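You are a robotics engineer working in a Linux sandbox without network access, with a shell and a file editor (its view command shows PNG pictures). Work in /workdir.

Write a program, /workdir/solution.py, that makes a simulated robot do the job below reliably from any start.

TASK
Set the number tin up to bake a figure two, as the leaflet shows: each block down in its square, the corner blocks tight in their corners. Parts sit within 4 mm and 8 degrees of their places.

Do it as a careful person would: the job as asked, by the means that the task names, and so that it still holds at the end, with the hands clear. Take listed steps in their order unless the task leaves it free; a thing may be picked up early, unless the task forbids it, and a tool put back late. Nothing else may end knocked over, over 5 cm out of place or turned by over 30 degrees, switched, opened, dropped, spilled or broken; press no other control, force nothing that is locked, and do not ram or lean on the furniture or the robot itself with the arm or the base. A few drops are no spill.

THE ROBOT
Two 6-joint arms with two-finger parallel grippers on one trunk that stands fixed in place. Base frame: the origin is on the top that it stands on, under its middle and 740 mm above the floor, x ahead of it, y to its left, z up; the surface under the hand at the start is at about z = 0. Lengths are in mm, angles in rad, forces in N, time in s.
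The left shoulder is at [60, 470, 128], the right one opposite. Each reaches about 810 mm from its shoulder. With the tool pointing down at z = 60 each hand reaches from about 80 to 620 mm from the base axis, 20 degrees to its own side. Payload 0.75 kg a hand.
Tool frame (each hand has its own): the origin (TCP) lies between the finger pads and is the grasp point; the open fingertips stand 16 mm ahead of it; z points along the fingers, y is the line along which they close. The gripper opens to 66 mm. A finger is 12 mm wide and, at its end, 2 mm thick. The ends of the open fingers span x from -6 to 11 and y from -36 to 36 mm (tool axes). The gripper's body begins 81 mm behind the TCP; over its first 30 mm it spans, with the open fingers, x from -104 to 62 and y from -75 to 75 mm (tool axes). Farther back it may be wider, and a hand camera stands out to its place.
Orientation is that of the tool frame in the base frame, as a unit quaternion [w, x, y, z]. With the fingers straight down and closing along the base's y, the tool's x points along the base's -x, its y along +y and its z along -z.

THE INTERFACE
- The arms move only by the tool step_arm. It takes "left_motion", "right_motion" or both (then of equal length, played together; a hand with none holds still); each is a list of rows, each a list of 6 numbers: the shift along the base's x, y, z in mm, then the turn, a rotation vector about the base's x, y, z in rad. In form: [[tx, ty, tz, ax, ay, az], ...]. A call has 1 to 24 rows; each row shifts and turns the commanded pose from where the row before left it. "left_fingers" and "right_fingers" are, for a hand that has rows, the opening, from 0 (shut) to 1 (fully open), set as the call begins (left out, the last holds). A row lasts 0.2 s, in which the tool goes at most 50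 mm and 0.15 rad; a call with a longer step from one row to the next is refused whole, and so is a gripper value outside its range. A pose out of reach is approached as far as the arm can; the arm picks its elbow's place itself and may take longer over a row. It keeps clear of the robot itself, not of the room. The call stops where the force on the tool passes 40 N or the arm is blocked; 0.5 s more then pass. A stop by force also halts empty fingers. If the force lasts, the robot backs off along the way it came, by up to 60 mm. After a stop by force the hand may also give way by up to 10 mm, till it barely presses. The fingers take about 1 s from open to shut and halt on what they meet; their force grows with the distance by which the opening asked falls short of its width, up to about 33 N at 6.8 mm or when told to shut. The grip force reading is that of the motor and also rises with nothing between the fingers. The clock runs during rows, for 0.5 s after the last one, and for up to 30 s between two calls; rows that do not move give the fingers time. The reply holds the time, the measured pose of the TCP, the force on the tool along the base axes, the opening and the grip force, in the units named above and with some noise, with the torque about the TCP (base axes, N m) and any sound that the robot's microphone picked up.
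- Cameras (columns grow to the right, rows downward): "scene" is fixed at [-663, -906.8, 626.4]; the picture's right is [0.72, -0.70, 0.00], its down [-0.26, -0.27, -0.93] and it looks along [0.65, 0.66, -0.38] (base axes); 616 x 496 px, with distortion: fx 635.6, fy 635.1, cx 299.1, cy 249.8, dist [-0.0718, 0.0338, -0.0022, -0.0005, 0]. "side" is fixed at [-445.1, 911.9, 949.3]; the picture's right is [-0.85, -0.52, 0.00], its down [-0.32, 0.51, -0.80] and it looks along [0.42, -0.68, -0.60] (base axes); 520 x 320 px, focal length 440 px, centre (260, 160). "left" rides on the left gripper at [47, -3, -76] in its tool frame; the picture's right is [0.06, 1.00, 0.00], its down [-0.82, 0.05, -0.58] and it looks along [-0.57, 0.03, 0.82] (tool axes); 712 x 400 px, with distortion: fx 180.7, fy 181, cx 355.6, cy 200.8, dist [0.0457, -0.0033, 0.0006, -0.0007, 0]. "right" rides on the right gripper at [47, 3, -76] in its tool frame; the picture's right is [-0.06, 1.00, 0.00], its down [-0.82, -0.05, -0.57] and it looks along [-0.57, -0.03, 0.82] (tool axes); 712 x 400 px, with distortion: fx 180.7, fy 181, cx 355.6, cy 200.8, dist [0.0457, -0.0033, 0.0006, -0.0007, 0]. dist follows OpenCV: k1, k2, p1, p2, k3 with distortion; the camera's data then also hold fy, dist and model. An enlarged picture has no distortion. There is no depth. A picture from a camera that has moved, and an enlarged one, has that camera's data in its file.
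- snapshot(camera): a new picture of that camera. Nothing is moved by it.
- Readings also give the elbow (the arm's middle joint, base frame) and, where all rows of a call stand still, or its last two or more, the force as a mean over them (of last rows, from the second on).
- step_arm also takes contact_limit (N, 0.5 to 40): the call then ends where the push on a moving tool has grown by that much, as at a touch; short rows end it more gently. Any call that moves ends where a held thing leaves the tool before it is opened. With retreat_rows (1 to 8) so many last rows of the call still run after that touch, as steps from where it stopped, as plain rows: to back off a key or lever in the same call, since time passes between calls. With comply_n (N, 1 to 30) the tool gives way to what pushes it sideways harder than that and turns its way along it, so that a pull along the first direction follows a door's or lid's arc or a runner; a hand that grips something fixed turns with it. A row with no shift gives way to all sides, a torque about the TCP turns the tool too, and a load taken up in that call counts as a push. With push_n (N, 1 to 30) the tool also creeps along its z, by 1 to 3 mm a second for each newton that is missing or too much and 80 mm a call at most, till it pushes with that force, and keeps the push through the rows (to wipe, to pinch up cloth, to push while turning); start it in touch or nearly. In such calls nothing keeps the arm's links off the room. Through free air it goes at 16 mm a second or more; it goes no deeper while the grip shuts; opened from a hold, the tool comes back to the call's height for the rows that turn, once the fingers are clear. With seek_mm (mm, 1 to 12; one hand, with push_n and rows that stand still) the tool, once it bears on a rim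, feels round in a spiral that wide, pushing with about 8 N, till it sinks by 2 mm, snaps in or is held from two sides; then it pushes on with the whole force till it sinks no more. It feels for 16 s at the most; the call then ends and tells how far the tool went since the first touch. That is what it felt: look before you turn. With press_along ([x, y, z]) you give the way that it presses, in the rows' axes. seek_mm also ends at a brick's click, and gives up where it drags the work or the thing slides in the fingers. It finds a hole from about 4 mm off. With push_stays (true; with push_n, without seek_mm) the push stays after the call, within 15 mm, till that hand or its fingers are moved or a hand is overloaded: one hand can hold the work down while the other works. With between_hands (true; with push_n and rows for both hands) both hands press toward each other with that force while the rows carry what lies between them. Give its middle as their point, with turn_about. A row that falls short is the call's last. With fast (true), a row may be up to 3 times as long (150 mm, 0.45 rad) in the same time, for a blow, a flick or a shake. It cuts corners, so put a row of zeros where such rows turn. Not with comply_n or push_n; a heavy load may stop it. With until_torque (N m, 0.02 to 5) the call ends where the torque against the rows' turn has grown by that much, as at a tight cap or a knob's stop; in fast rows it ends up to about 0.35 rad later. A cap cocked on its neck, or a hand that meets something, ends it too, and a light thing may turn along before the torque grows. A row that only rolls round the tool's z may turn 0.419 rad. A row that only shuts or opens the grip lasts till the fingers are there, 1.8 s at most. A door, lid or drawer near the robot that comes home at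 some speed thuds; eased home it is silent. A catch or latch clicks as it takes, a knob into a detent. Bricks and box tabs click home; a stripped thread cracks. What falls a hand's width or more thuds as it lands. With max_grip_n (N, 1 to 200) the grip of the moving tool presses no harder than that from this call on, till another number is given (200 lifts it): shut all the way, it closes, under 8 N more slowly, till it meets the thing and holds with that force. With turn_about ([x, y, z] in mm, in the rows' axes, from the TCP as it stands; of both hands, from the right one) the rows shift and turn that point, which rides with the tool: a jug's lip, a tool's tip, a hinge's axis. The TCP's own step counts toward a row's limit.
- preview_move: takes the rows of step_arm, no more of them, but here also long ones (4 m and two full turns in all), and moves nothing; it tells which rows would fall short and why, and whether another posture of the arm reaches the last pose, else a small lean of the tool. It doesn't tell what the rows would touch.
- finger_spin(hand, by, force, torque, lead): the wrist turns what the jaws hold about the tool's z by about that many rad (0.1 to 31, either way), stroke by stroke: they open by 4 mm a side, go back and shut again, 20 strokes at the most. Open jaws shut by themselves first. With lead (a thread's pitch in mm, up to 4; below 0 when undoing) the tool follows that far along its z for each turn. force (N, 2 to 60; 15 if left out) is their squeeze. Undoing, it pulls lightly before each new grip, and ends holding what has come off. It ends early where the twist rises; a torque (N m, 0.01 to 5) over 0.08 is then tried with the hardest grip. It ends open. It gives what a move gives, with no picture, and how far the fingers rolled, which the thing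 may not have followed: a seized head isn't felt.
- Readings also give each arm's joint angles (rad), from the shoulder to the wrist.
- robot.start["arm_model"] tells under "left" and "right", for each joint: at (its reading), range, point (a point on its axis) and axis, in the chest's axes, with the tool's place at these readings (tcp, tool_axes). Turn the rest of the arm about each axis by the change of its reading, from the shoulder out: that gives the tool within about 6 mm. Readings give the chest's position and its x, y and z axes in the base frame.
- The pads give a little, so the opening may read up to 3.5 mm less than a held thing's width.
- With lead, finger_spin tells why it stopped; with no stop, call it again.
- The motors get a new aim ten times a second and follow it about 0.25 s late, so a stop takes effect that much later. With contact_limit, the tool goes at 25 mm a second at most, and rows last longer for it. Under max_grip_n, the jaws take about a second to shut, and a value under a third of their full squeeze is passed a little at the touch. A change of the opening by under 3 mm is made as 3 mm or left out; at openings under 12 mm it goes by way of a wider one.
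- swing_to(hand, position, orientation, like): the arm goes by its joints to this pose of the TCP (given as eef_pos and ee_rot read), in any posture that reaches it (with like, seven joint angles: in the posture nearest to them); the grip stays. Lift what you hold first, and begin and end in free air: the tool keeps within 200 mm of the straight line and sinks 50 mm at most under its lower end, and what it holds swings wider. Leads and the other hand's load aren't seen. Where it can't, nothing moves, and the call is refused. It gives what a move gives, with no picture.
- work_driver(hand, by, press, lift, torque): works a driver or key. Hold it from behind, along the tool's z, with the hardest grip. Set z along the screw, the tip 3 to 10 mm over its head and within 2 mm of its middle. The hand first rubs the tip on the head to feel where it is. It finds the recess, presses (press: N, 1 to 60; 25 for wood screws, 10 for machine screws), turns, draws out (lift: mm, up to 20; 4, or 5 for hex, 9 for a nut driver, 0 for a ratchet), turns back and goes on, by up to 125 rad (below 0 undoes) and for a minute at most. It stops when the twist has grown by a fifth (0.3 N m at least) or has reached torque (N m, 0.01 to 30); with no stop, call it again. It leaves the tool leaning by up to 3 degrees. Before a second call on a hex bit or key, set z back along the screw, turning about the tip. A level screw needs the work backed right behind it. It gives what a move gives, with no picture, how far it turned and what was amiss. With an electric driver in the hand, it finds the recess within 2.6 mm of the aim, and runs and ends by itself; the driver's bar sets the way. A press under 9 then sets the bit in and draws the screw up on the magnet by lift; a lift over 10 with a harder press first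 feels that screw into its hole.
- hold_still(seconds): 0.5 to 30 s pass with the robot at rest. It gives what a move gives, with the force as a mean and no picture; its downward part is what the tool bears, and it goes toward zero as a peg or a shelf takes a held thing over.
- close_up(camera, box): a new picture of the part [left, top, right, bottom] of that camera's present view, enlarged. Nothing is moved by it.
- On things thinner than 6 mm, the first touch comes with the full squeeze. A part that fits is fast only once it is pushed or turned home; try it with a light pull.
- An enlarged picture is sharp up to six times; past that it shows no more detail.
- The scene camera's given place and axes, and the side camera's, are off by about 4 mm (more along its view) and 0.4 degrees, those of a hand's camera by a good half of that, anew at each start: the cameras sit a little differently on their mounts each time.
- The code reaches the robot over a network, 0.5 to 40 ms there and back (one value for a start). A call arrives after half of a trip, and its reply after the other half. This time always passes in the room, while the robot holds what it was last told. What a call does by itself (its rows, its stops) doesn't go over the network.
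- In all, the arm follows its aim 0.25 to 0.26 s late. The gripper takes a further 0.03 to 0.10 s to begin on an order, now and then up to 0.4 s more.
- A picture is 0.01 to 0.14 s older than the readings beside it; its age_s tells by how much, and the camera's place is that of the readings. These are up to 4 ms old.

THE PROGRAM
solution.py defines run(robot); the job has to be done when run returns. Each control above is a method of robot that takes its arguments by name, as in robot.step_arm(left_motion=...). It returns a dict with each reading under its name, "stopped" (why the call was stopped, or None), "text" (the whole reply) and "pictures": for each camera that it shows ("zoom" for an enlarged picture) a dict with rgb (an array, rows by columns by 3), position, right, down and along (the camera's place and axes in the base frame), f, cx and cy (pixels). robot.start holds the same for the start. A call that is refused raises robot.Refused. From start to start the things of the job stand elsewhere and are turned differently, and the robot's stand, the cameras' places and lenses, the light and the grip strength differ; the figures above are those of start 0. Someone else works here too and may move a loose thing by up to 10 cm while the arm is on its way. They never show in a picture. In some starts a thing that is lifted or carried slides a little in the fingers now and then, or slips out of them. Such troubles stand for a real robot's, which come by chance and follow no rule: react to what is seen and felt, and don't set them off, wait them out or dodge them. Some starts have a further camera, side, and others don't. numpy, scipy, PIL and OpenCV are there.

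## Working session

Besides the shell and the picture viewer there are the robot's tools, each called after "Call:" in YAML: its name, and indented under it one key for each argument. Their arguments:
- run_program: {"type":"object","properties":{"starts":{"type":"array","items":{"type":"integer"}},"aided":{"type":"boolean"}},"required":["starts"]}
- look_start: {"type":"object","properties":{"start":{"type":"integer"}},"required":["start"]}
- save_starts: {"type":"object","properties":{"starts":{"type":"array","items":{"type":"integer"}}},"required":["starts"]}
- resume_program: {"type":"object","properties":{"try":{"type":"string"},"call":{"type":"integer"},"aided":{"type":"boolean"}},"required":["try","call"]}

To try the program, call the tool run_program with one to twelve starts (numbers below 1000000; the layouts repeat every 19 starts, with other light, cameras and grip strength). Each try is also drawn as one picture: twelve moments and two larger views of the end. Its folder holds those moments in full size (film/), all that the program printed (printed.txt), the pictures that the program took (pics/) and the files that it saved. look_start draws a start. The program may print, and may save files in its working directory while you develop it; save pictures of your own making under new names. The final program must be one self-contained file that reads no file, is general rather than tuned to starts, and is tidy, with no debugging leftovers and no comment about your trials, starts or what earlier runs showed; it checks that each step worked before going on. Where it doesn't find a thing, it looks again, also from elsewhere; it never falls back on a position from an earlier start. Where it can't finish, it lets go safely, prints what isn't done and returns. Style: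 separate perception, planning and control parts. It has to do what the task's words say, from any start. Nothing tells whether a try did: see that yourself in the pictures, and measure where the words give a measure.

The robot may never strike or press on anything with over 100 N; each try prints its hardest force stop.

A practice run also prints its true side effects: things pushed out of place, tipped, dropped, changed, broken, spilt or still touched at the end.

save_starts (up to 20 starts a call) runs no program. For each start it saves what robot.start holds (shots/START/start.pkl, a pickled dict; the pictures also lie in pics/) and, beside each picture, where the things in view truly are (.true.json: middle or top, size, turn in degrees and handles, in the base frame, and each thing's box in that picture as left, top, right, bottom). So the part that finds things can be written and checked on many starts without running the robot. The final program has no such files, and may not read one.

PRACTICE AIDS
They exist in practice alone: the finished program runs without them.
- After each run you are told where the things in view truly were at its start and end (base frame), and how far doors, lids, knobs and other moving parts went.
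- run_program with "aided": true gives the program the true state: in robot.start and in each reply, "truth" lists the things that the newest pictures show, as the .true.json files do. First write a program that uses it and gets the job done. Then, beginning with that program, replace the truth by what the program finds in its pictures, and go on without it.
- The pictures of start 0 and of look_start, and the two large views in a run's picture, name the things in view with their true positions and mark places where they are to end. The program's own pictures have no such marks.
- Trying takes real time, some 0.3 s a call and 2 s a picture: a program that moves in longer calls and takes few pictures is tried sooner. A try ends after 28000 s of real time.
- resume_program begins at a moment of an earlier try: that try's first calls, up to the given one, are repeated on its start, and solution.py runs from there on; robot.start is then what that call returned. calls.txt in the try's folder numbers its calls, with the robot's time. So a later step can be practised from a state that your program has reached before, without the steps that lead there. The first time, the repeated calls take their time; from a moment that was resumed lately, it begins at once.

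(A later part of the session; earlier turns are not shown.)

```bash
cd /workdir/dev; cat p6_job.py
```

```text
class Worker:
    """Takes the hands about, looks with them, and handles one block at a time."""

    def __init__(self, robot):
        link, start = Link(robot), robot.start
        self.hands = [Hand(side, start["arm_model"][side], np.array(start["chest position"]))
                      for side in ("right", "left")]
        self.arms = {hand: Arm(link, hand) for hand in self.hands}
        self.busy = self.arms[self.hands[0]]        # the arm that moved last
        self.scene = Scene(robot_itself(self.hands))

    def travel(self, arm, tool):
        self.busy, arm.goal = arm, tool
        way = plan_travel(arm.hand, arm.aim, tool, arm.opening, arm.load, self.scene.obstacles())
        if way is None:
            raise Trouble(f"the {arm.side} arm has no clear way")
        arm.travel(way)

    def rest(self, arm):
        if length(arm.tool[:3, 3] - resting_pose(arm.hand)[:3, 3]) > 40:
            self.travel(arm, resting_pose(arm.hand))

    def go(self, arm, tool):
        """Takes one hand to a pose, after the other one has made way."""
        for other in self.arms.values():
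            if other is not arm:
                self.rest(other)
        self.travel(arm, tool)

    def look_at(self, target, distance, arm=None, lowest=130.0, prefer=None, box=STRIP):
        """A picture of a point from above, by this arm or by the better placed one; or None."""
        arms = [arm] if arm else sorted(
            self.arms.values(), key=lambda arm: -target @ arm.hand.outward - 60 * (arm is self.busy))
        for share in (1, 0.85, 0.7):
            for arm in arms:
                tool = plan_look(arm.hand, arm.tool, target, share * distance,
                                 self.scene.obstacles(), lowest, prefer)
                if tool is not None:
                    self.go(arm, tool)
                    return arm.look(box)
        return None

    def find_tin(self, arm, view=None):
        """Searches for the tin in this picture, then in others; returns the one that shows it."""
        scene, out = self.scene, arm.hand.outward
        arm.hand.bias.forget()
        middle = scene.tin.pose[:3, 3] if scene.tin else 280 * X
        views = (self.look_at(middle + offset, 370, arm, 200 if scene.leaflet else 270, out)
                 for offset in (0 * X, 70 * out, -70 * out, -70 * X, 70 * X))
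        for view in filter(None, chain([view], views)):
            view.locate()
            if scene.see_tin(view, arm.load, anywhere=True):
                return view
        raise Trouble("the tin is not to be seen")

    def watch(self, arm, block, within, all_round=False):
        """Looks that a block is still within so many mm of where the hand is going for it."""
        scene, view = self.scene, arm.look()
        if scene.holds(block.middle, 60):
            scene.see_tin(view, least=0.0 if scene.holds(block.middle) else 0.85)
        before, hidden = block.pose, scene.shown_share(view, block) < 0.45
        seen = block in scene.see_blocks(view) if all_round else scene.see_block(view, block)
        if not seen and (all_round or not hidden):
            scene.drop(block)
            raise Trouble(f"the {block.shape.name} is no longer where it was")
        if length(apply(block.pose, block.shape.inside) - apply(before, block.shape.inside)).max() > within:
            raise Surprise(f"the {block.shape.name} has moved")

    def grip(self, arm, block, width):
        opening = arm.opening
        arm.set_fingers(0)
        print("   width", arm.opening)  #dev
        if abs(arm.opening + 1.5 - width) > 4:
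            arm.set_fingers(opening)
            raise Trouble(f"the fingers missed the {block.shape.name}")
        self.scene.drop(block)
        arm.load = Thing(block.shape, inverse(arm.tool) @ block.pose)

    def let_go(self, arm):
        """Opens the fingers where they are; returns the block."""
        block = Thing(arm.load.shape, arm.tool @ arm.load.pose)
        arm.set_fingers(float(opening_for(arm.opening + 1.5)))
        arm.load = None
        self.scene.blocks.append(block)
        return block

    def lift(self, arm):
        """Takes the load straight up to the height at which it is carried."""
        rise = CARRY - Thing(arm.load.shape, arm.tool @ arm.load.pose).lowest
        if rise > 8:
            arm.move(shifted(arm.tool, 6 * Z), shifted(arm.tool, rise * Z))

    def take_hold(self, start):
        arm, block, grasp = self.arms[start.hand], start.block, start.grasp
        block.pose = start.twin
        self.scene.loosen(block)
        arm.set_fingers(float(grasp.openings))
        self.go(arm, backed(block.pose @ grasp.tools, 70))
        self.watch(arm, block, 30, all_round=True)
        things, floor = self.scene.obstacles(block), min(block.lowest, BOARD_TOP)
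        if gripper_room(block.pose @ grasp.tools, grasp.openings, things, floor) < -2:
            raise Surprise(f"the hand has no room at the {block.shape.name}")
        arm.move(backed(block.pose @ grasp.tools, 25))
        self.watch(arm, block, 12)
        for _ in range(3):
            arm.move(block.pose @ grasp.tools, step=12)
            self.watch(arm, block, 8)
            miss = np.abs(apply(inverse(arm.tool) @ block.pose @ grasp.tools, PAD) - PAD)
            print("   grasp miss", miss.round(1))  #dev
            if np.all(miss < (1.7, 2.2, 2.2)):
                break
        if miss.max() > 4.5:
            raise Trouble(f"the hand does not get to the {block.shape.name}")
        self.grip(arm, block, grasp.widths)

    def pick(self, start):
        self.take_hold(start)
        self.lift(self.busy)
        self.scene.see_held(self.busy.look(), self.busy.load, steady=False)

    def holding_at(self, arm, at):
        """The tool's pose that has the load at a pose in the tin's frame."""
        return self.scene.tin.pose @ at @ inverse(arm.load.pose)

    def sight(self, arm, aim, least=0.0):
        """Looks at the load and the tin; returns how far the load is off a pose in the tin's frame."""
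        view = arm.look()
        if not self.scene.see_held(view, arm.load):
            raise Trouble("the held block is not to be seen")
        if not self.scene.see_tin(view, arm.load, least=least):
            raise Trouble("the tin is not where it was")
        at = self.scene.in_tin(view.tool @ arm.load.pose)
        print(f"   z {aim[2, 3]:.0f}: off aim {difference(aim, at)[0].round(1)} {(difference(aim, at)[1] / DEG).round(1)}")  #dev
        return length(apply(at, arm.load.shape.inside) - apply(aim, arm.load.shape.inside)).max()

    def bring(self, arm, *poses, step=20.0, touch=False):
        """Moves the load through poses in the tin's frame."""
        arm.move(*(self.holding_at(arm, at) for at in poses), step=step, touch=touch)

    def lower_into_tin(self, arm, at):
        """Carries the load to a pose in the tin's frame, coming from straight above."""
        height = Thing(arm.load.shape, at).lowest
        high, rim = (shifted(at, (above - height) * Z) for above in (CARRY, TIN_RIM + 10))
        self.go(arm, self.holding_at(arm, high))
        self.sight(arm, high, least=0.78)
        for _ in range(3):
            self.bring(arm, rim)
            if self.sight(arm, rim) < 5:
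                break
        arm.settle(self.holding_at(arm, shifted(rim, -2 * Z)), arm.load.middle, (1.5, 4))
        self.bring(arm, at, step=12)
        if self.sight(arm, at) > 8:
            raise Trouble("the block met something on its way into the tin")

    def set_down(self, arm, place):
        """Sets the load down from just above its place, and pushes it home."""
        over = place.entry(OVER_RIBS, 0)
        if self.sight(arm, over) > 10:
            raise Trouble("the block does not get over its place")
        arm.settle(self.holding_at(arm, over), arm.load.pose[:3, 3], (0.6, 2))
        print("   settled", (self.scene.in_tin(arm.tool @ arm.load.pose)[:3, 3] - over[:3, 3]).round(1))  #dev
        self.bring(arm, place.entry(TIN_FLOOR - 2, 0), step=4, touch=True)
        print("   pressed", (self.scene.in_tin(arm.tool @ arm.load.pose)[:3, 3] - place.pose[:3, 3]).round(1))  #dev
        self.slide(arm, place, np.multiply(place.home, 2.0))

    def slide(self, arm, place, beyond):
        """Slides the load along the tin's floor, aiming so far beyond its place."""
        self.bring(arm, shifted(place.pose, (*beyond, -1.5)), step=2, touch=True)
        if self.sight(arm, place.pose) > 12:
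            raise Trouble("the block does not go down")

    def sits(self, view, place, block, slack=1.0):
        """Whether a picture shows a block down in a place."""
        scene = self.scene
        return (scene.see_tin(view) and scene.see_seated(view, block, place)
                and place.seats(scene.in_tin(block.pose), slack))

    def mend(self, arm, place, lift):
        """Gets a load into its place that is nearly there: by sliding it, or by setting it down anew."""
        miss = place.miss(self.scene.in_tin(arm.tool @ arm.load.pose))[0][:2]
        if lift:
            arm.move(shifted(arm.tool, 6 * Z), step=4)
        self.scene.see_held(arm.look(), arm.load, steady=False)
        if lift:
            self.set_down(arm, place)
        else:
            self.slide(arm, place, np.multiply(place.home, 1.0) - 1.5 * unit(miss))

    def leave_seated(self, arm, place):
        """Lets go of a block in its place, mends it till it sits there, and draws back."""
        block = self.let_go(arm)
        for lift in (False, True, False):
            if self.sits(arm.look(), place, block):
                break
            knob = apply(block.pose, block.shape.knob + KNOB_GRIP * Z)
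            arm.settle(shifted(arm.tool, knob - apply(arm.tool, PAD)), PAD, (1.8, 1.8), 2)
            self.grip(arm, block, 2 * KNOB_RADIUS)
            self.mend(arm, place, lift)
            block = self.let_go(arm)
        arm.move(backed(arm.tool, 45))
        if not self.sits(arm.look(), place, block, 1.25):
            raise Trouble(f"the {place.name} does not sit right")
        self.scene.placed[place] = block

    def insert(self, arm, place):
        self.lower_into_tin(arm, place.entry(OVER_RIBS + 5))
        self.bring(arm, *(place.entry(OVER_RIBS + 5 * share, share) for share in (0.75, 0.5, 0.25, 0)), step=4)
        self.set_down(arm, place)
        self.leave_seated(arm, place)

    def reseat(self, start, place):
        """Sets a block anew that is nearly in its place."""
        arm = self.arms[start.hand]
        self.take_hold(start)
        self.mend(arm, place, lift=True)
        self.leave_seated(arm, place)

    def park(self, arm, at):
        """Sets the load down at a pose, in the tin or beside it."""
        if self.scene.holds(at[:3, 3]):
            at = self.scene.in_tin(at)
            self.lower_into_tin(arm, shifted(at, 10 * Z))
            tool = self.holding_at(arm, shifted(at, -1.5 * Z))
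        else:
            self.go(arm, shifted(at, CARRY * Z) @ inverse(arm.load.pose))
            self.scene.see_held(arm.look(), arm.load)
            tool = at @ inverse(arm.load.pose)
            arm.move(shifted(tool, 14 * Z))
        arm.move(tool, step=4, touch=True)
        block = self.let_go(arm)
        arm.move(backed(arm.tool, 45))
        self.scene.see_block(arm.look(), block)

    def set_aside(self, arm):
        at = plan_aside(self.scene, arm.hand, arm.load, arm.opening)
        if at is None:
            raise Trouble("there is no room to set the block down")
        self.park(arm, at)

    def study(self, block):
        """Looks at a block from close by."""
        scene, view = self.scene, self.look_at(block.middle, 200, lowest=110)
        if view is None:
            scene.drop(block)
            raise Trouble(f"no hand can get a look at the {block.shape.name}")
        if scene.holds(block.middle, 60):
            scene.see_tin(view, least=0.85)
        scene.see_blocks(view, thorough=True)

    def nudge(self, block):
        """Pushes a block to where it has more room."""
        plan = plan_nudge(self.hands, self.scene, block)
        if plan is None:
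            raise Trouble(f"no hand can take or push the {block.shape.name}")
        hand, behind, way = plan
        print("   nudge", behind[:3, 3].round(), way.round())  #dev
        arm, middle = self.arms[hand], block.middle
        arm.set_fingers(0)
        self.go(arm, backed(behind, 70))
        self.watch(arm, block, 15)
        behind = shifted(behind, block.middle - middle)
        arm.move(behind, step=12)
        arm.move(shifted(behind, way), step=6, touch=True)
        block.pose = shifted(block.pose, 0.8 * way)
        arm.move(shifted(arm.tool, -0.15 * way))
        self.get_clear(arm)
        arm.set_fingers(KNOB_OPENING)

    def get_clear(self, arm):
        """Draws a hand up and away from whatever it was at."""
        arm.relax()
        if arm.load is not None and arm.opening < KNOB_RADIUS:
            arm.load = None
        if arm.load is not None:
            self.lift(arm)
        elif arm.tool[2, 3] < 135:
            back = backed(arm.tool, 35)
            arm.move(back, shifted(back, max(140 - back[2, 3], 0) * Z))


# ======================================================================================
# The job
# ======================================================================================

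ROUNDS = 50             # steps, failed ones included, before the job is given up
SEARCHES = 6


class Job:
    """Fills the places in the leaflet's order, and finds its way back after a failed step."""

    def __init__(self, robot):
        self.worker = Worker(robot)
        self.scene, self.hands = self.worker.scene, self.worker.hands
        self.failures = 0       # in a row
        self.searches = 0
        self.searched = False   # since anything last went wrong
        self.lost_at = None     # where that was
        self.studied = []       # blocks that no hand could take at first sight

    def survey(self):
        """Looks over the table with each hand, and finds where its fingers really are."""
        worker, scene, pictures = self.worker, self.scene, []
        for arm in worker.arms.values():
            out = arm.hand.outward
            views = [worker.look_at(280 * X + y * out, 370, arm, 270, out) for y in (370, 200, 40)]
            views = [view for view in views if view is not None]
            arm.white = np.median([view.white for view in views], 0)
            arm.hand.bias.offset += find_fingers(views)
            worker.find_tin(arm, views[-1])
            pictures += views[::-1]
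        scene.leaflet = self.find_leaflet()
        for view in pictures:
            view.locate()
            scene.see_blocks(view)

    def find_leaflet(self):
        """The leaflet; if it cannot be made out, the hands keep off all the room behind the tin."""
        tin = self.scene.tin
        for offset in ((230, 50, 0), (230, -50, 0), (190, 130, 0), (190, -130, 0)):
            view = self.worker.look_at(tin.pose[:3, 3] + offset, 400, None, 285, -X, None)
            fit = view and find_leaflet(view, tin)
            print("leaflet", offset, fit and (fit.pose[:3, 3].round(), round(yaw_of(fit.pose) / DEG), fit.hits, round(fit.support, 2)))  #dev
            if fit:
                return Thing(LEAFLET, fit.pose)
        return Thing(LEAFLET, tin.pose @ pose((2.5 * PITCH + 20) * X))

    def search(self):
        """Looks all over the table till no block is missing, first where one most likely is."""
        scene = self.scene
        self.searches, self.searched = self.searches + 1, True
        fellows = [block.middle for block in scene.loose(scene.missing()[0])]
        likely = self.lost_at if self.lost_at is not None else np.mean(fellows or [280 * X], 0)
        spots = grid((90, 270, 450), (-440, -220, 0, 220, 440), [0])
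        spots = spots[room_around(spots + 5 * Z, scene.fixtures, -100) > 0]
        for spot in spots[np.argsort(length(spots - likely))]:
            view = self.worker.look_at(spot, 340) if scene.missing() else None
            if view is not None:
                scene.see_blocks(view, thorough=True)
        if scene.missing():
            self.inspect()

    def inspect(self):
        """Looks whether the placed blocks still sit right, and for loose ones in the tin."""
        worker, scene = self.worker, self.scene
        view = worker.look_at(scene.tin.pose[:3, 3], 300, prefer=worker.busy.hand.outward)
        if view is None or not scene.see_tin(view, least=0.78):
            view = worker.find_tin(worker.busy, view)
        scene.placed = {place: block for place, block in scene.placed.items()
                        if scene.see_seated(view, block, place) and place.seats(scene.in_tin(block.pose), 1.5)}
        scene.see_blocks(view, thorough=True)
        for place in FIGURE_TWO:
            for block in scene.loose(place.shape):
                if place not in scene.placed and place.is_near(scene.in_tin(block.pose)):
                    view = worker.look_at(block.middle, 190, lowest=110)
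                    if view is not None and worker.sits(view, place, block, 1.25):
                        scene.placed[place] = block

    def next_place(self):
        return next((place for place in FIGURE_TWO if place not in self.scene.placed), None)

    def fetch(self, place):
        """Takes up a block for a place or, if one is in that place's way, sets it aside."""
        worker, scene = self.worker, self.scene
        home = apply(scene.tin.pose, place.pose[:3, 3])
        strays = sorted((block for block in scene.loose() if scene.holds(block.middle)),
                        key=lambda block: length(block.middle - home))
        blocks = [block for block in strays if block.shape is place.shape][:1] or scene.loose(place.shape)
        if not blocks:
            raise Trouble(f"no {place.shape.name} block is to be found")
        if place.is_near(scene.in_tin(blocks[0].pose)):
            start = plan_reseat(self.hands, scene, blocks[0], place)
            if np.isfinite(start.cost):
                print(f"{place.name}: reseat by {start.hand.side} cost {start.cost:.1f}")  #dev
                worker.reseat(start, place)
                return
        later = [scene.placed[other] for other in FIGURE_TWO[FIGURE_TWO.index(place):] if other in scene.placed]
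        in_the_way = [block for block in strays + later if block not in blocks
                      and place.is_blocked_by(block.shape, scene.in_tin(block.pose))]
        start = (cheapest_start(self.hands, scene, in_the_way) if in_the_way
                 else plan_start(self.hands, scene, blocks, place))
        print(f"{place.name}: {start.hand.side} cost {start.cost:.1f} width {start.grasp.widths} tilt {angle_between(start.grasp.tools[:3, 2], -Z) / DEG:.0f} from {start.block.middle.round()} leaning {tilt_of(start.block.pose) / DEG:.0f}", "ASIDE" * len(in_the_way))  #dev
        if not np.isfinite(start.cost):
            self.make_room(start.block)
            return
        worker.pick(start)
        if in_the_way:
            worker.set_aside(worker.busy)

    def make_room(self, block):
        """Looks closer at a block that no hand can take; if that was done before, pushes it away first."""
        self.scene.loosen(block)
        if block in self.studied:
            self.worker.nudge(block)
        self.studied.append(block)
        self.worker.study(block)

    def deliver(self, arm, place):
        plan = plan_delivery(self.hands, self.scene, arm.hand, arm.load, arm.opening, place)
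        if plan is None:
            raise Trouble("the block cannot be taken anywhere as it is held")
        arm.load.pose, stop = plan
        print("   to", "its place" if stop is None else (stop[:3, 3].round(), round(tilt_of(stop) / DEG)))  #dev
        if stop is None:
            self.worker.insert(arm, place)
        else:
            self.worker.park(arm, stop)

    def recover(self, trouble):
        """Gets the hand clear after a failed step, and looks how things stand."""
        worker, scene, arm = self.worker, self.scene, self.worker.busy
        self.lost_at, self.searched = apply(arm.tool, PAD) * (1, 1, 0), False
        if not isinstance(trouble, Surprise):
            arm.hand.mishaps.append(arm.goal)
        worker.get_clear(arm)
        if scene.leaflet is None or isinstance(trouble, Surprise):
            return
        if arm.load is not None:
            if self.failures < 2 and arm.load.shape is self.next_place().shape:
                scene.see_held(arm.look(), arm.load)
                worker.find_tin(arm)
                return
            worker.set_aside(arm)
        if scene.tin.distance(self.lost_at + 25 * Z) < 90:
            self.inspect()
        if not scene.holds(self.lost_at):
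            view = worker.look_at(self.lost_at, 320)
            if view is not None:
                scene.see_blocks(view, thorough=True)

    def advance(self):
        """Takes the next step; returns whether the job is done."""
        worker, scene, place = self.worker, self.scene, self.next_place()
        if scene.leaflet is None:
            self.survey()
        if place is None:
            self.inspect()
            return self.next_place() is None
        if worker.busy.load is None:
            if scene.missing() and not self.searched and self.searches < SEARCHES:
                self.search()
            self.fetch(place)
        if worker.busy.load is not None:
            self.deliver(worker.busy, place)
        return False

    def finish(self):
        """Leaves both hands empty and clear of everything, as far as that can be done."""
        worker = self.worker
        for arm in sorted(worker.arms.values(), key=lambda arm: arm is not worker.busy):
            for _ in range(3):
                try:
                    worker.get_clear(arm)
                    if arm.load is not None:
                        worker.set_aside(arm)
                    worker.rest(arm)
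                    break
                except Trouble as trouble:
                    print(f"While clearing away: {trouble}.")

    def run(self):
        done, last = False, None
        for _ in range(ROUNDS):
            try:
                if self.failures:
                    self.recover(last)
                done = self.advance()
                self.failures = 0
            except Trouble as trouble:
                self.failures, last = self.failures + 1, trouble
                print(f"Trying again: {trouble}.")
            if done or self.failures > 7:
                break
        self.finish()
        if not done:
            empty = [place.name for place in FIGURE_TWO if place not in self.scene.placed]
            print("Not done:", ", ".join(empty) or "the last look at the tin")


def run(robot):
    Job(robot).run()
```

```bash
cd /workdir/dev; cat p5_control.py; cat z_dev.py; cat t39.py
```

```text
# ======================================================================================
# Control
# ======================================================================================

FRICTION = np.array([2, 14.5, 3.5, 3, 2, 2.5]) * 1e-3    # how far each joint trails its command
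JITTER = 0.003                                      # by how much a joint's resting place varies
ROW_SHIFT, ROW_TURN = 34.0, 0.1                     # the most that a row of a way covers
STRIP = (178, 0, 534, 200)                          # the free part of a hand's picture


class Trouble(Exception):
    """A step did not go as planned."""


class Surprise(Trouble):
    """Things stand otherwise than planned, and it was seen how."""


def droop(joints):
    """By how much the arm's weight keeps its joints from their command."""
    upper, fore = np.sin(joints[1]), np.sin(joints[1] + joints[2])
    return np.array([0, 17 * upper + 10 * fore, 10 * fore, 0, 0, 0]) * -1e-3


class Link:
    """The robot and its newest readings, which tell of both arms."""

    def __init__(self, robot):
        self.robot, self.readings = robot, robot.start

    def step(self, **orders):
        try:
            self.readings = self.robot.step_arm(**orders)
        except self.robot.Refused as refusal:
            raise Trouble(f"a move was refused: {refusal}") from refusal
        if self.readings["stopped"]:
            raise Trouble(f"a move was stopped: {self.readings['stopped']}")


class Arm:
    """Moves one hand, leading each joint by what its friction makes it trail."""

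    def __init__(self, link, hand):
        self.link, self.hand, self.side = link, hand, hand.side
        self.wanted = self.joints       # the joints that were last asked for
        self.command = self.wanted + droop(self.wanted)     # what the motors are taken to aim at
        self.goal = self.tool           # the pose that it last set out for
        self.touching = False
        self.load = None                # the block that it holds, in the tool's frame
        self.white = None               # the colour of grey things in its camera

    @property
    def reading(self):
        w, x, y, z = self.link.readings[f"{self.side}_ee_rot"]
        return pose(self.link.readings[f"{self.side}_eef_pos"],
                    Rotation.from_quat([x, y, z, w]).as_matrix())

    @property
    def tool(self):
        return self.hand.bias.true(self.reading)

    @property
    def aim(self):
        """The pose that was last asked for; it differs from the tool's while that presses."""
        return self.hand.tool_at(self.wanted)

    @property
    def joints(self):
        return self.hand.joints_at(self.reading)

    @property
    def opening(self):
        return float(self.link.readings[f"{self.side}_gripper_width"])

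    def drive(self, commands):
        """Takes the motors' aim through rows of joints."""
        rows = []
        for command in commands:
            shift, spin = difference(self.hand.reading_at(self.command), self.hand.reading_at(command))
            parts = int(max(length(shift) / 49, length(spin) / 0.148)) + 1
            rows += [(np.r_[shift, spin] / parts).tolist()] * parts
            self.command = command
        rows += [[0.0] * 6] * 2
        try:
            for i in range(0, len(rows), 24):
                self.link.step(**{f"{self.side}_motion": rows[i:i + 24]})
        except Trouble:
            self.wanted, self.command, self.touching = self.joints, self.joints + droop(self.joints), False
            raise

    def follow(self, way, touch=False):
        """Goes through rows of joints. With touch, the way may end against something.

        A free arm learns from each miss. One that touches something does not, so that it
        never presses harder from move to move.
        """
        way = np.vstack([self.wanted, way])
        start, commands = self.joints, []
        lead = (self.command - droop(self.wanted) - self.wanted) * self.touching
        moving = np.minimum(np.ptp(way, axis=0) / JITTER, 1)
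        for before, joints in zip(way, way[1:]):
            heading = np.sign(joints - before) * (np.abs(joints - before) > 1e-5)
            lead = np.where(heading, (1 - moving) * lead * self.touching + moving * heading * FRICTION, lead)
            commands.append(joints + lead + droop(joints))
        self.drive(commands)
        self.wanted, self.touching = way[-1], touch
        if not touch:
            gain = min(0.45 + 2 * np.abs(self.joints - start).max(), 0.9)
            self.command = self.command - gain * np.clip(self.wanted - self.joints, -0.03, 0.03)
            self.wanted = self.joints

    def relax(self):
        """Stops pressing, and stays where it is."""
        if self.touching:
            self.drive([self.joints + droop(self.joints)])
            self.wanted, self.touching = self.joints, False

    def travel(self, way):
        """Follows a finely spaced way of joints, easing in and out."""
        poses = self.hand.reading_at(way)
        steps = [difference(a, b) for a, b in zip(poses, poses[1:])]
        done = np.cumsum([0] + [max(length(shift) / ROW_SHIFT, length(spin) / ROW_TURN, 1e-6)
                                for shift, spin in steps])
        count = int(np.ceil(done[-1])) + 2
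        pace = np.minimum(np.minimum(np.arange(count) + 1, count - np.arange(count)), 2)
        marks = np.cumsum(pace) / pace.sum() * done[-1]
        self.follow(np.stack([np.interp(marks, done, column) for column in way.T], -1))

    def move(self, *tools, step=20.0, touch=False):
        """Goes in straight lines through these poses of the tool, step mm a row."""
        at, poses, self.goal = self.aim, [], tools[-1]
        for tool in tools:
            shift, spin = difference(at, tool)
            count = int(np.ceil(max(length(shift) / step, length(spin) / (0.004 * step + 0.02), 1)))
            poses += [blend(at, tool, (i + 1) / count) for i in range(count)]
            at = tool
        way = self.hand.joints_for(np.array(poses))
        if np.abs(np.diff(np.vstack([self.wanted, way]), axis=0)).max() > 1.0:
            raise Trouble(f"the {self.side} arm has no straight way there")
        self.follow(way, touch)

    def settle(self, tool, point, within, tries=3):
        """Moves to a pose, and again till a point of the tool's frame is level with its place.

        within tells by how many mm it may be off sideways and in height.
        """
        for _ in range(tries):
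            miss = apply(self.tool, point) - apply(tool, point)
            if length(miss[:2]) > within[0] or abs(miss[2]) > within[1]:
                self.move(tool)

    def set_fingers(self, opening):
        self.relax()
        self.link.step(**{f"{self.side}_motion": [[0.0] * 6] * 3,
                          f"{self.side}_fingers": opening / FULL_OPENING})
        self.wanted = self.joints

    def look(self, box=STRIP):
        """A picture of the hand's camera: a part of it enlarged, or with box None all of it."""
        if box is None:
            picture = self.link.robot.snapshot(camera=self.side)["pictures"][self.side]
        else:
            picture = self.link.robot.close_up(camera=self.side, box=list(box))["pictures"]["zoom"]
        opening = self.opening + (1.5 if self.load else 0)
        return View(picture, self.reading, opening, self.hand.bias, self.white)



import pickle, time, traceback
class Rec:
    def __init__(s,robot): s.r=robot; s.start=robot.start; s.Refused=robot.Refused; s.last=robot.start; s.moves=[]; s.n=0
    def step_arm(s,**k):
        s.last=s.r.step_arm(**k); s.n+=1; s.moves.append((s.n,k,{a:b for a,b in s.last.items() if a!='pictures'})); return s.last
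    def snapshot(s,**k): s.n+=1; s.pic=s.r.snapshot(**k); return s.pic
    def close_up(s,**k): s.n+=1; s.pic=s.r.close_up(**k); return s.pic
LOOKS=[]
_look=Arm.look
def look(arm,*a,**k):
    v=_look(arm,*a,**k); r=arm.link.robot; sc=JOB.scene; b=arm.hand.bias
    pic=dict(list(r.pic['pictures'].values())[0]); del pic['rgb']
    nm={SQUARE:'S',CORNER:'C',TIN:'T',LEAFLET:'L'}
    LOOKS.append(dict(n=r.n,side=arm.side,pic=pic,reading=v.reading,opening=v.opening,white=v.white,bias=(b.sag.copy(),b.rise,b.offset.copy()),lev=b.levelled_at,
        things=[(nm[t.shape],t.pose.copy(),t in sc.placed.values()) for t in sc.things()],load=arm.load and (nm[arm.load.shape],arm.load.pose.copy()),truth=r.pic.get('truth')))
    print(f'    [pic {r.n}]'); return v
Arm.look=look
def run(robot):
    global JOB
    import builtins
    robot=Rec(robot); out=open('log.txt','w'); keep=builtins.print; t0=time.time()
    def pr(*a):
        keep(*a,file=out); out.flush()
        if str(a[0]).startswith(('Trying','While','Not done')): keep(*a)
    globals()['print']=pr
    np.set_printoptions(suppress=True)
    try:
        JOB=Job(robot); JOB.run()
    except Exception: keep(traceback.format_exc()[-900:]); pr(traceback.format_exc())
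    keep('calls',robot.n,'looks',len(LOOKS),'real s',round(time.time()-t0))
    pickle.dump((LOOKS,robot.moves),open('log.pkl','wb'))
from devlib import *
ims=[]
for a in sys.argv[1:]:
    run,ns=a.split(':'); L=looks(run); K=sorted(L)
    for n in map(int,ns.split(',')):
        v,sc,load=replay(run,L[n]); im=canvas(v,2); 
        b=min(sc.loose(),key=lambda b:length(b.middle-v.tool[:3,3])); s=BlockSearch(v,b.shape,sc.things(b)); fs=s.refits(b.pose)
        print(n,[(f.hits,round(f.support,2),round(s.worth(f),2)) for f in fs]); f=max(fs,key=s.worth)
        drawfit(im,v,b.shape,f.pose,sc.things(b),2); u=(v.project(apply(f.pose,b.shape.middle))*2).astype(int); x=np.clip(u[0]-356,0,712); y=np.clip(u[1]-200,0,400); im=im[y:y+400,x:x+712].copy()
        cv2.putText(im,f'{run}:{n}',(5,20),0,0.7,(0,255,255),2); ims.append(im)
cv2.imwrite('/tmp/v.png',mont(ims,2))
```

```bash
cd /workdir/dev; cat p4_plan.py; cat devlib.py
```

```text
# ======================================================================================
# Planning
# ======================================================================================

DOWN = np.diag([-1.0, 1.0, -1.0])           # the tool pointing down and closing along y
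CAMERA = np.array([47.0, 0.0, -76.0])       # the hand's camera, in the tool's frame
CAMERA_AXES = np.array([[0, -0.82, -0.57], [1, 0, 0], [0, -0.57, 0.82]])
SIGHT = unit([-0.1, 0.0, 1.0])              # the middle of what the fingers leave it to see
KNOB_OPENING = 38.0                         # of the fingers on their way round a knob
KNOB_GRIP = 58.5                            # how high on a block they hold it
CARRY = 98.0                                # the height of a carried block's underside
OVER_RIBS = 10.5                            # and its height just before it is set down
NUDGE = 48.0                                # how far the fingers go to push a block away
POST_ROOM = 85.0                            # between an arm and the post in the robot's middle

JOINT_LOW = np.array([-2.9, -1.2, 0.3, -2.0, 0.3, -2.85])
JOINT_HIGH = np.array([2.9, 1.33, 2.7, 2.0, 2.12, 2.85])


class Hand:
    """An arm's geometry, and its hand's bias.

    The joints are counted alike for both arms: swing, lean, bend, roll, pitch and spin.
    """

    def __init__(self, side, model, chest):
        points = np.array(model["point"], float)
        self.side, self.outward = side, np.sign(points[1, 1]) * Y
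        self.shoulder = points[1] + chest
        self.upper, self.fore = length(points[3] - points[1]), length(points[5] - points[3])
        self.wrist = length(model["tcp"] - points[5])
        self.bias = Bias()
        self.mishaps = []       # poses of the tool at which a step went wrong

    def reading_at(self, joints):
        swing, lean, bend, roll, pitch, spin = np.moveaxis(joints, -1, 0)
        upper = about(Z, swing) @ about(Y, lean)
        fore = upper @ about(Y, bend)
        tool = fore @ about(Z, roll) @ about(Y, pitch) @ about(Z, spin)
        return pose(self.shoulder + self.upper * upper[..., 2] + self.fore * fore[..., 2]
                    + self.wrist * tool[..., 2], tool)

    def joints_at(self, reading):
        wrist = reading[..., :3, 3] - self.wrist * reading[..., :3, 2] - self.shoulder
        swing = np.arctan2(wrist[..., 1], wrist[..., 0])
        bend = np.arccos(np.clip((dot(wrist, wrist) - self.upper ** 2 - self.fore ** 2)
                                 / (2 * self.upper * self.fore), -1, 1))
        lean = angle_between(wrist, Z) - np.arctan2(self.fore * np.sin(bend),
                                                    self.upper + self.fore * np.cos(bend))
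        rest = about(Y, -lean - bend) @ about(Z, -swing) @ reading[..., :3, :3]
        return np.stack([swing, lean, bend, np.arctan2(rest[..., 1, 2], rest[..., 0, 2]),
                         np.arccos(np.clip(rest[..., 2, 2], -1, 1)),
                         np.arctan2(rest[..., 2, 1], -rest[..., 2, 0])], -1)

    def tool_at(self, joints):
        return self.bias.true(self.reading_at(joints))

    def joints_for(self, tool):
        return self.joints_at(self.bias.as_read(tool))

    def strain(self, tool):
        """How awkward poses of the tool are for the arm; infinite where they are out of reach."""
        joints = self.joints_for(tool)
        foot = self.shoulder[:2]
        span = apply(tool, -self.wrist * Z)[..., :2] - foot
        post = length(foot + np.clip(-span @ foot / dot(span, span), 0, 1)[..., None] * span)
        margins = np.concatenate([np.minimum(joints - JOINT_LOW, JOINT_HIGH - joints),
                                  (post[..., None] - POST_ROOM) / 200], -1)
        cost = np.sum(np.maximum(1 - margins / 0.3, 0) ** 2, -1) + 0.5 * joints[..., 3] ** 2
        for mishap in self.mishaps:
            apart = (tool - mishap)[..., :3, :] / (0.7, 0.7, 0.7, 50)
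            cost = cost + 2 * np.exp(-np.sum(apart ** 2, (-1, -2)))
        return np.where(margins.min(-1) > 0, cost, np.inf)


def skin(xs, ys, zs, step=22):
    """Points all over the surface of a box."""
    spans = [np.linspace(a, b, int(np.ceil((b - a) / step)) + 1) for a, b in (xs, ys, zs)]
    points = grid(*spans)
    return points[np.any((points == points[0]) | (points == points[-1]), 1)]


GRIPPER_BODY = np.vstack([
    skin((-24, 30), (-75, 75), (-92, -63)),         # the fingers' rail
    skin((40, 62), (-12, 12), (-88, -66)),          # the camera
    skin((-30, 30), (-24, 24), (-225, -100), 32),   # the motors up to the wrist
    skin((-112, -60), (-22, 22), (-130, -90))])     # the housing opposite the camera


FINGER = fingers_shape(0).solids[0].wire
GRIPPER = np.vstack([FINGER, FINGER * (1, -1, 1), GRIPPER_BODY])
GRIPPER_SIDES = np.repeat((0.5, -0.5, 0), (len(FINGER), len(FINGER), len(GRIPPER_BODY)))
GRIPPER_ROOM = np.where(GRIPPER_SIDES, 2 + 0.08 * (FINGER_TIP - GRIPPER[:, 2]), 9.0)


def gripper_points(tools, openings):
    """Points all over the gripper, for each of these poses and openings."""
    apart = np.multiply.outer(openings, GRIPPER_SIDES)
    return apply(tools, GRIPPER) + apart[..., None] * tools[..., None, :3, 1]


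def robot_itself(hands):
    """The post in the middle and the bases of the arms."""
    ring = compass(12)
    solids = [Solid.prism(48 * ring, 0, 105),
              Solid(np.vstack([24 * ring + (0, 0, 100), 24 * ring + (-190, 0, 600)]))]
    for hand in hands:
        foot = hand.shoulder * (1, 1, 0)
        solids += [Solid.prism(foot + 108 * ring, 0, 12), Solid.prism(foot + 72 * ring, 0, 80),
                   Solid.prism(foot + 50 * ring, 0, 420)]
    return [Thing(Shape([solid], lines_of(solid, 500, 0)), np.eye(4)) for solid in solids]


def room_around(points, things, floor=0.0, enough=25.0):
    """How far points are from the floor and from the nearest thing, if nearer than enough."""
    flat = points.reshape(-1, 3)
    room = np.minimum(flat[:, 2] - floor, enough)
    for thing in things:
        corners = apply(thing.pose, thing.shape.corners)
        near = np.flatnonzero(flat[:, 2] < corners[:, 2].max() + enough)
        for axis in (1, 0):
            values, span = flat[near, axis], corners[:, axis]
            near = near[(values > span.min() - enough) & (values < span.max() + enough)]
        room[near] = np.minimum(room[near], thing.distance(flat[near]))
    return room.reshape(points.shape[:-1])


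def gripper_room(tools, openings, things, floor=0.0):
    """By how many mm the gripper has more room than it needs, at each of these poses."""
    return np.min(room_around(gripper_points(tools, openings), things, floor) - GRIPPER_ROOM, -1)


def crowding(room):
    return np.where(room < 0, np.inf, 2 * np.maximum(1 - room / 8, 0) ** 2)


def tool_attitudes(tilts, count=24):
    """The tool turned all round the upright, and tilted about the line along which it closes.

    At a tilt above 0 its camera is on the lower side. Returns the rotations and their tilts.
    """
    azimuth, tilt = grid(np.arange(count) * 2 * np.pi / count, np.array(tilts) * DEG).T
    return about(Z, azimuth) @ DOWN @ about(Y, -tilt), tilt


def plan_look(hand, now, target, distance, things, lowest=120.0, prefer=None):
    """A pose of the tool from which its camera sees a point from above, or None."""
    attitudes, _ = tool_attitudes((-15, 0, 10, 20, 30, 40, 50))
    tools = pose(target - attitudes @ (CAMERA + distance * SIGHT), attitudes)
    way = np.abs(hand.joints_for(tools) - hand.joints_for(now)).max(1)
    cost = (hand.strain(tools) + (angle_between(attitudes @ SIGHT, -Z) / 0.4) ** 2 + 0.3 * way
            + crowding(gripper_room(tools, FULL_OPENING, things) - 8))
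    if prefer is not None:
        cost += 8 * angle_between(attitudes[:, :, 0] * (1, 1, 0), prefer) ** 2
    cost[tools[:, 2, 3] < lowest] = np.inf
    return tools[np.argmin(cost)] if np.isfinite(cost.min()) else None


def plan_travel(hand, now, goal, opening, load, things):
    """The joints along a clear way between two poses; load is a thing in the tool's frame."""
    def way_over(stops):
        joints = hand.joints_for(np.array(stops))
        legs = [np.linspace(a, b, 2 + int(np.abs(b - a).max() / 0.03))[1:]
                for a, b in zip(joints, joints[1:])]
        return np.vstack([joints[:1], *legs])

    def least_room(joints):
        tools = hand.tool_at(joints)
        room = gripper_room(tools, opening, things)
        if load is not None:
            carried = apply(tools @ load.pose, load.shape.wire)
            room = np.minimum(room, room_around(carried, things).min(1) - 3)
        return np.min(room - np.minimum(min(room[0], room[-1]) - 2, 5))

    def raised(tool, by):
        """The tool higher up, and drawn in as far as the arm needs it to get there."""
        inward = unit((hand.shoulder - tool[:3, 3]) * (1, 1, 0))
        tools = shifted(tool, by * Z + np.outer((0, 15, 30, 60, 100), inward))
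        return next(iter(tools[np.isfinite(hand.strain(tools))]), tool)

    routes = [[now, goal]] + [[now, raised(now, by), raised(goal, by), goal] for by in (25, 60, 110)]
    routes.append([now, raised(now, 60), resting_pose(hand), raised(goal, 60), goal])
    return next((way for way in map(way_over, routes) if least_room(way) >= 0), None)


def resting_pose(hand):
    """High up at the hand's own side, out of the other one's way."""
    return pose(hand.shoulder * (1, 1, 0) + (230, 0, 290), DOWN)

import sys,pickle,json,glob,time,os
sys.path.insert(0,'/workdir')
for f in sorted(glob.glob('/workdir/dev/p[0-9]*_*.py')): exec(compile(open(f).read(),f,'exec'))
from mont import mont
np.set_printoptions(precision=2,suppress=True,linewidth=200)
def rotq(q): return Rotation.from_quat([q[1],q[2],q[3],q[0]]).as_matrix()
def rview(r,h,p,offset=np.zeros(3)):
    T=pose(r[h+'_eef_pos'],rotq(r[h+'_ee_rot'])); return View(p,T,T@pose(offset),offset,r[h+'_gripper_width'])
def start(i): return pickle.load(open(f'/workdir/shots/{i}/start.pkl','rb'))
def canvas(v,k=1): return cv2.resize(v.rgb[:,:,::-1].astype(np.uint8),None,fx=k,fy=k,interpolation=cv2.INTER_CUBIC)
def draw(im,v,shape,at,k=1,col=(0,0,255),obst=()):
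    P=apply(at,shape.lines_from(apply(inverse(at),v.eye))[0])
    if obst is not None: P=P[v.sees(P,obst)]
    for u in (v.project(P)+.5)*k-.5:
        if abs(u).max()<5000: cv2.circle(im,(int(round(u[0]*4)),int(round(u[1]*4))),3,col,-1,cv2.LINE_AA,2)
def truth(s):
    out=[]
    for f in sorted(glob.glob(f'/workdir/shots/{s%19}/pics/000_*.true.json')):
        for t in json.load(open(f))['things']:
            if not any(o['name']==t['name'] and o['centre']==t['centre'] for o in out): out.append(t)
    return out
SH=dict(S=SQUARE,C=CORNER,T=TIN,L=LEAFLET)
def rundir(run): return glob.glob(f'/workdir/runs/{run}' if '_' in run else f'/workdir/runs/*_start{run}')[-1] if '_' in run else sorted(glob.glob(f'/workdir/runs/*_start{run}'))[-1]
def looks(run):
    d=rundir(run); fs=[f for f in sorted(glob.glob(d+'/pics/*.png'),key=lambda f:int(os.path.basename(f).split('_')[0])) if not os.path.basename(f).startswith('000')]
    L=pickle.load(open(d+'/log.pkl','rb'))[0]; assert len(L)==len(fs),(len(L),len(fs))
    return {l['n']:dict(l,file=f) for l,f in zip(L,fs)}
def replay(run,l):
    f=l['file']; b=Bias(); b.sag,b.rise,b.offset=l['bias']; b.levelled_at=l.get('lev')
    v=View(dict(l['pic'],rgb=cv2.imread(f)[:,:,::-1]),l['reading'],l['opening'],b,l['white']); sc=Scene([])
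    for k,p,pl in l['things']:
        t=Thing(SH[k],p.copy())
        if k=='T': sc.tin=t
        elif k=='L': sc.leaflet=t
        else:
            sc.blocks.append(t)
            if pl: sc.placed[len(sc.placed)]=t
    return v,sc,l['load'] and Thing(SH[l['load'][0]],l['load'][1].copy())
def drawfit(im,v,shape,at,obst,k=1):
    m=match_lines(v,shape,at,obst,0.8)
    if m is None: return
    pts,found=m.points,m.found&(np.abs(m.gaps)<m.reach/2)
    for u,f in zip((v.project(pts)+.5)*k-.5,found): cv2.circle(im,(int(round(u[0]*4)),int(round(u[1]*4))),4,(0,200,0) if f else (0,0,255),-1,cv2.LINE_AA,2)
def true_rel(l,v,sc,at):
    """truth of the block nearest to pose `at`, in the true tin's frame"""
    T=l['truth'] or []; tin=[t for t in T if t['name']=='number tin']
    if not tin: return None
    F=flat_pose(*tin[0]['centre'][:2],0,wrap(tin[0]['yaw']+90,180)*DEG); me=apply(sc.in_tin(at),(0,0,33))
    B=[(apply(inverse(F),t['centre']),t) for t in T if t['name'].endswith('tin block')]
    c,t=min(B,key=lambda b:length(b[0]-me)); return c,t['yaw']-yaw_of(F)/DEG,t['tilt'],t['foot_top_z']
```

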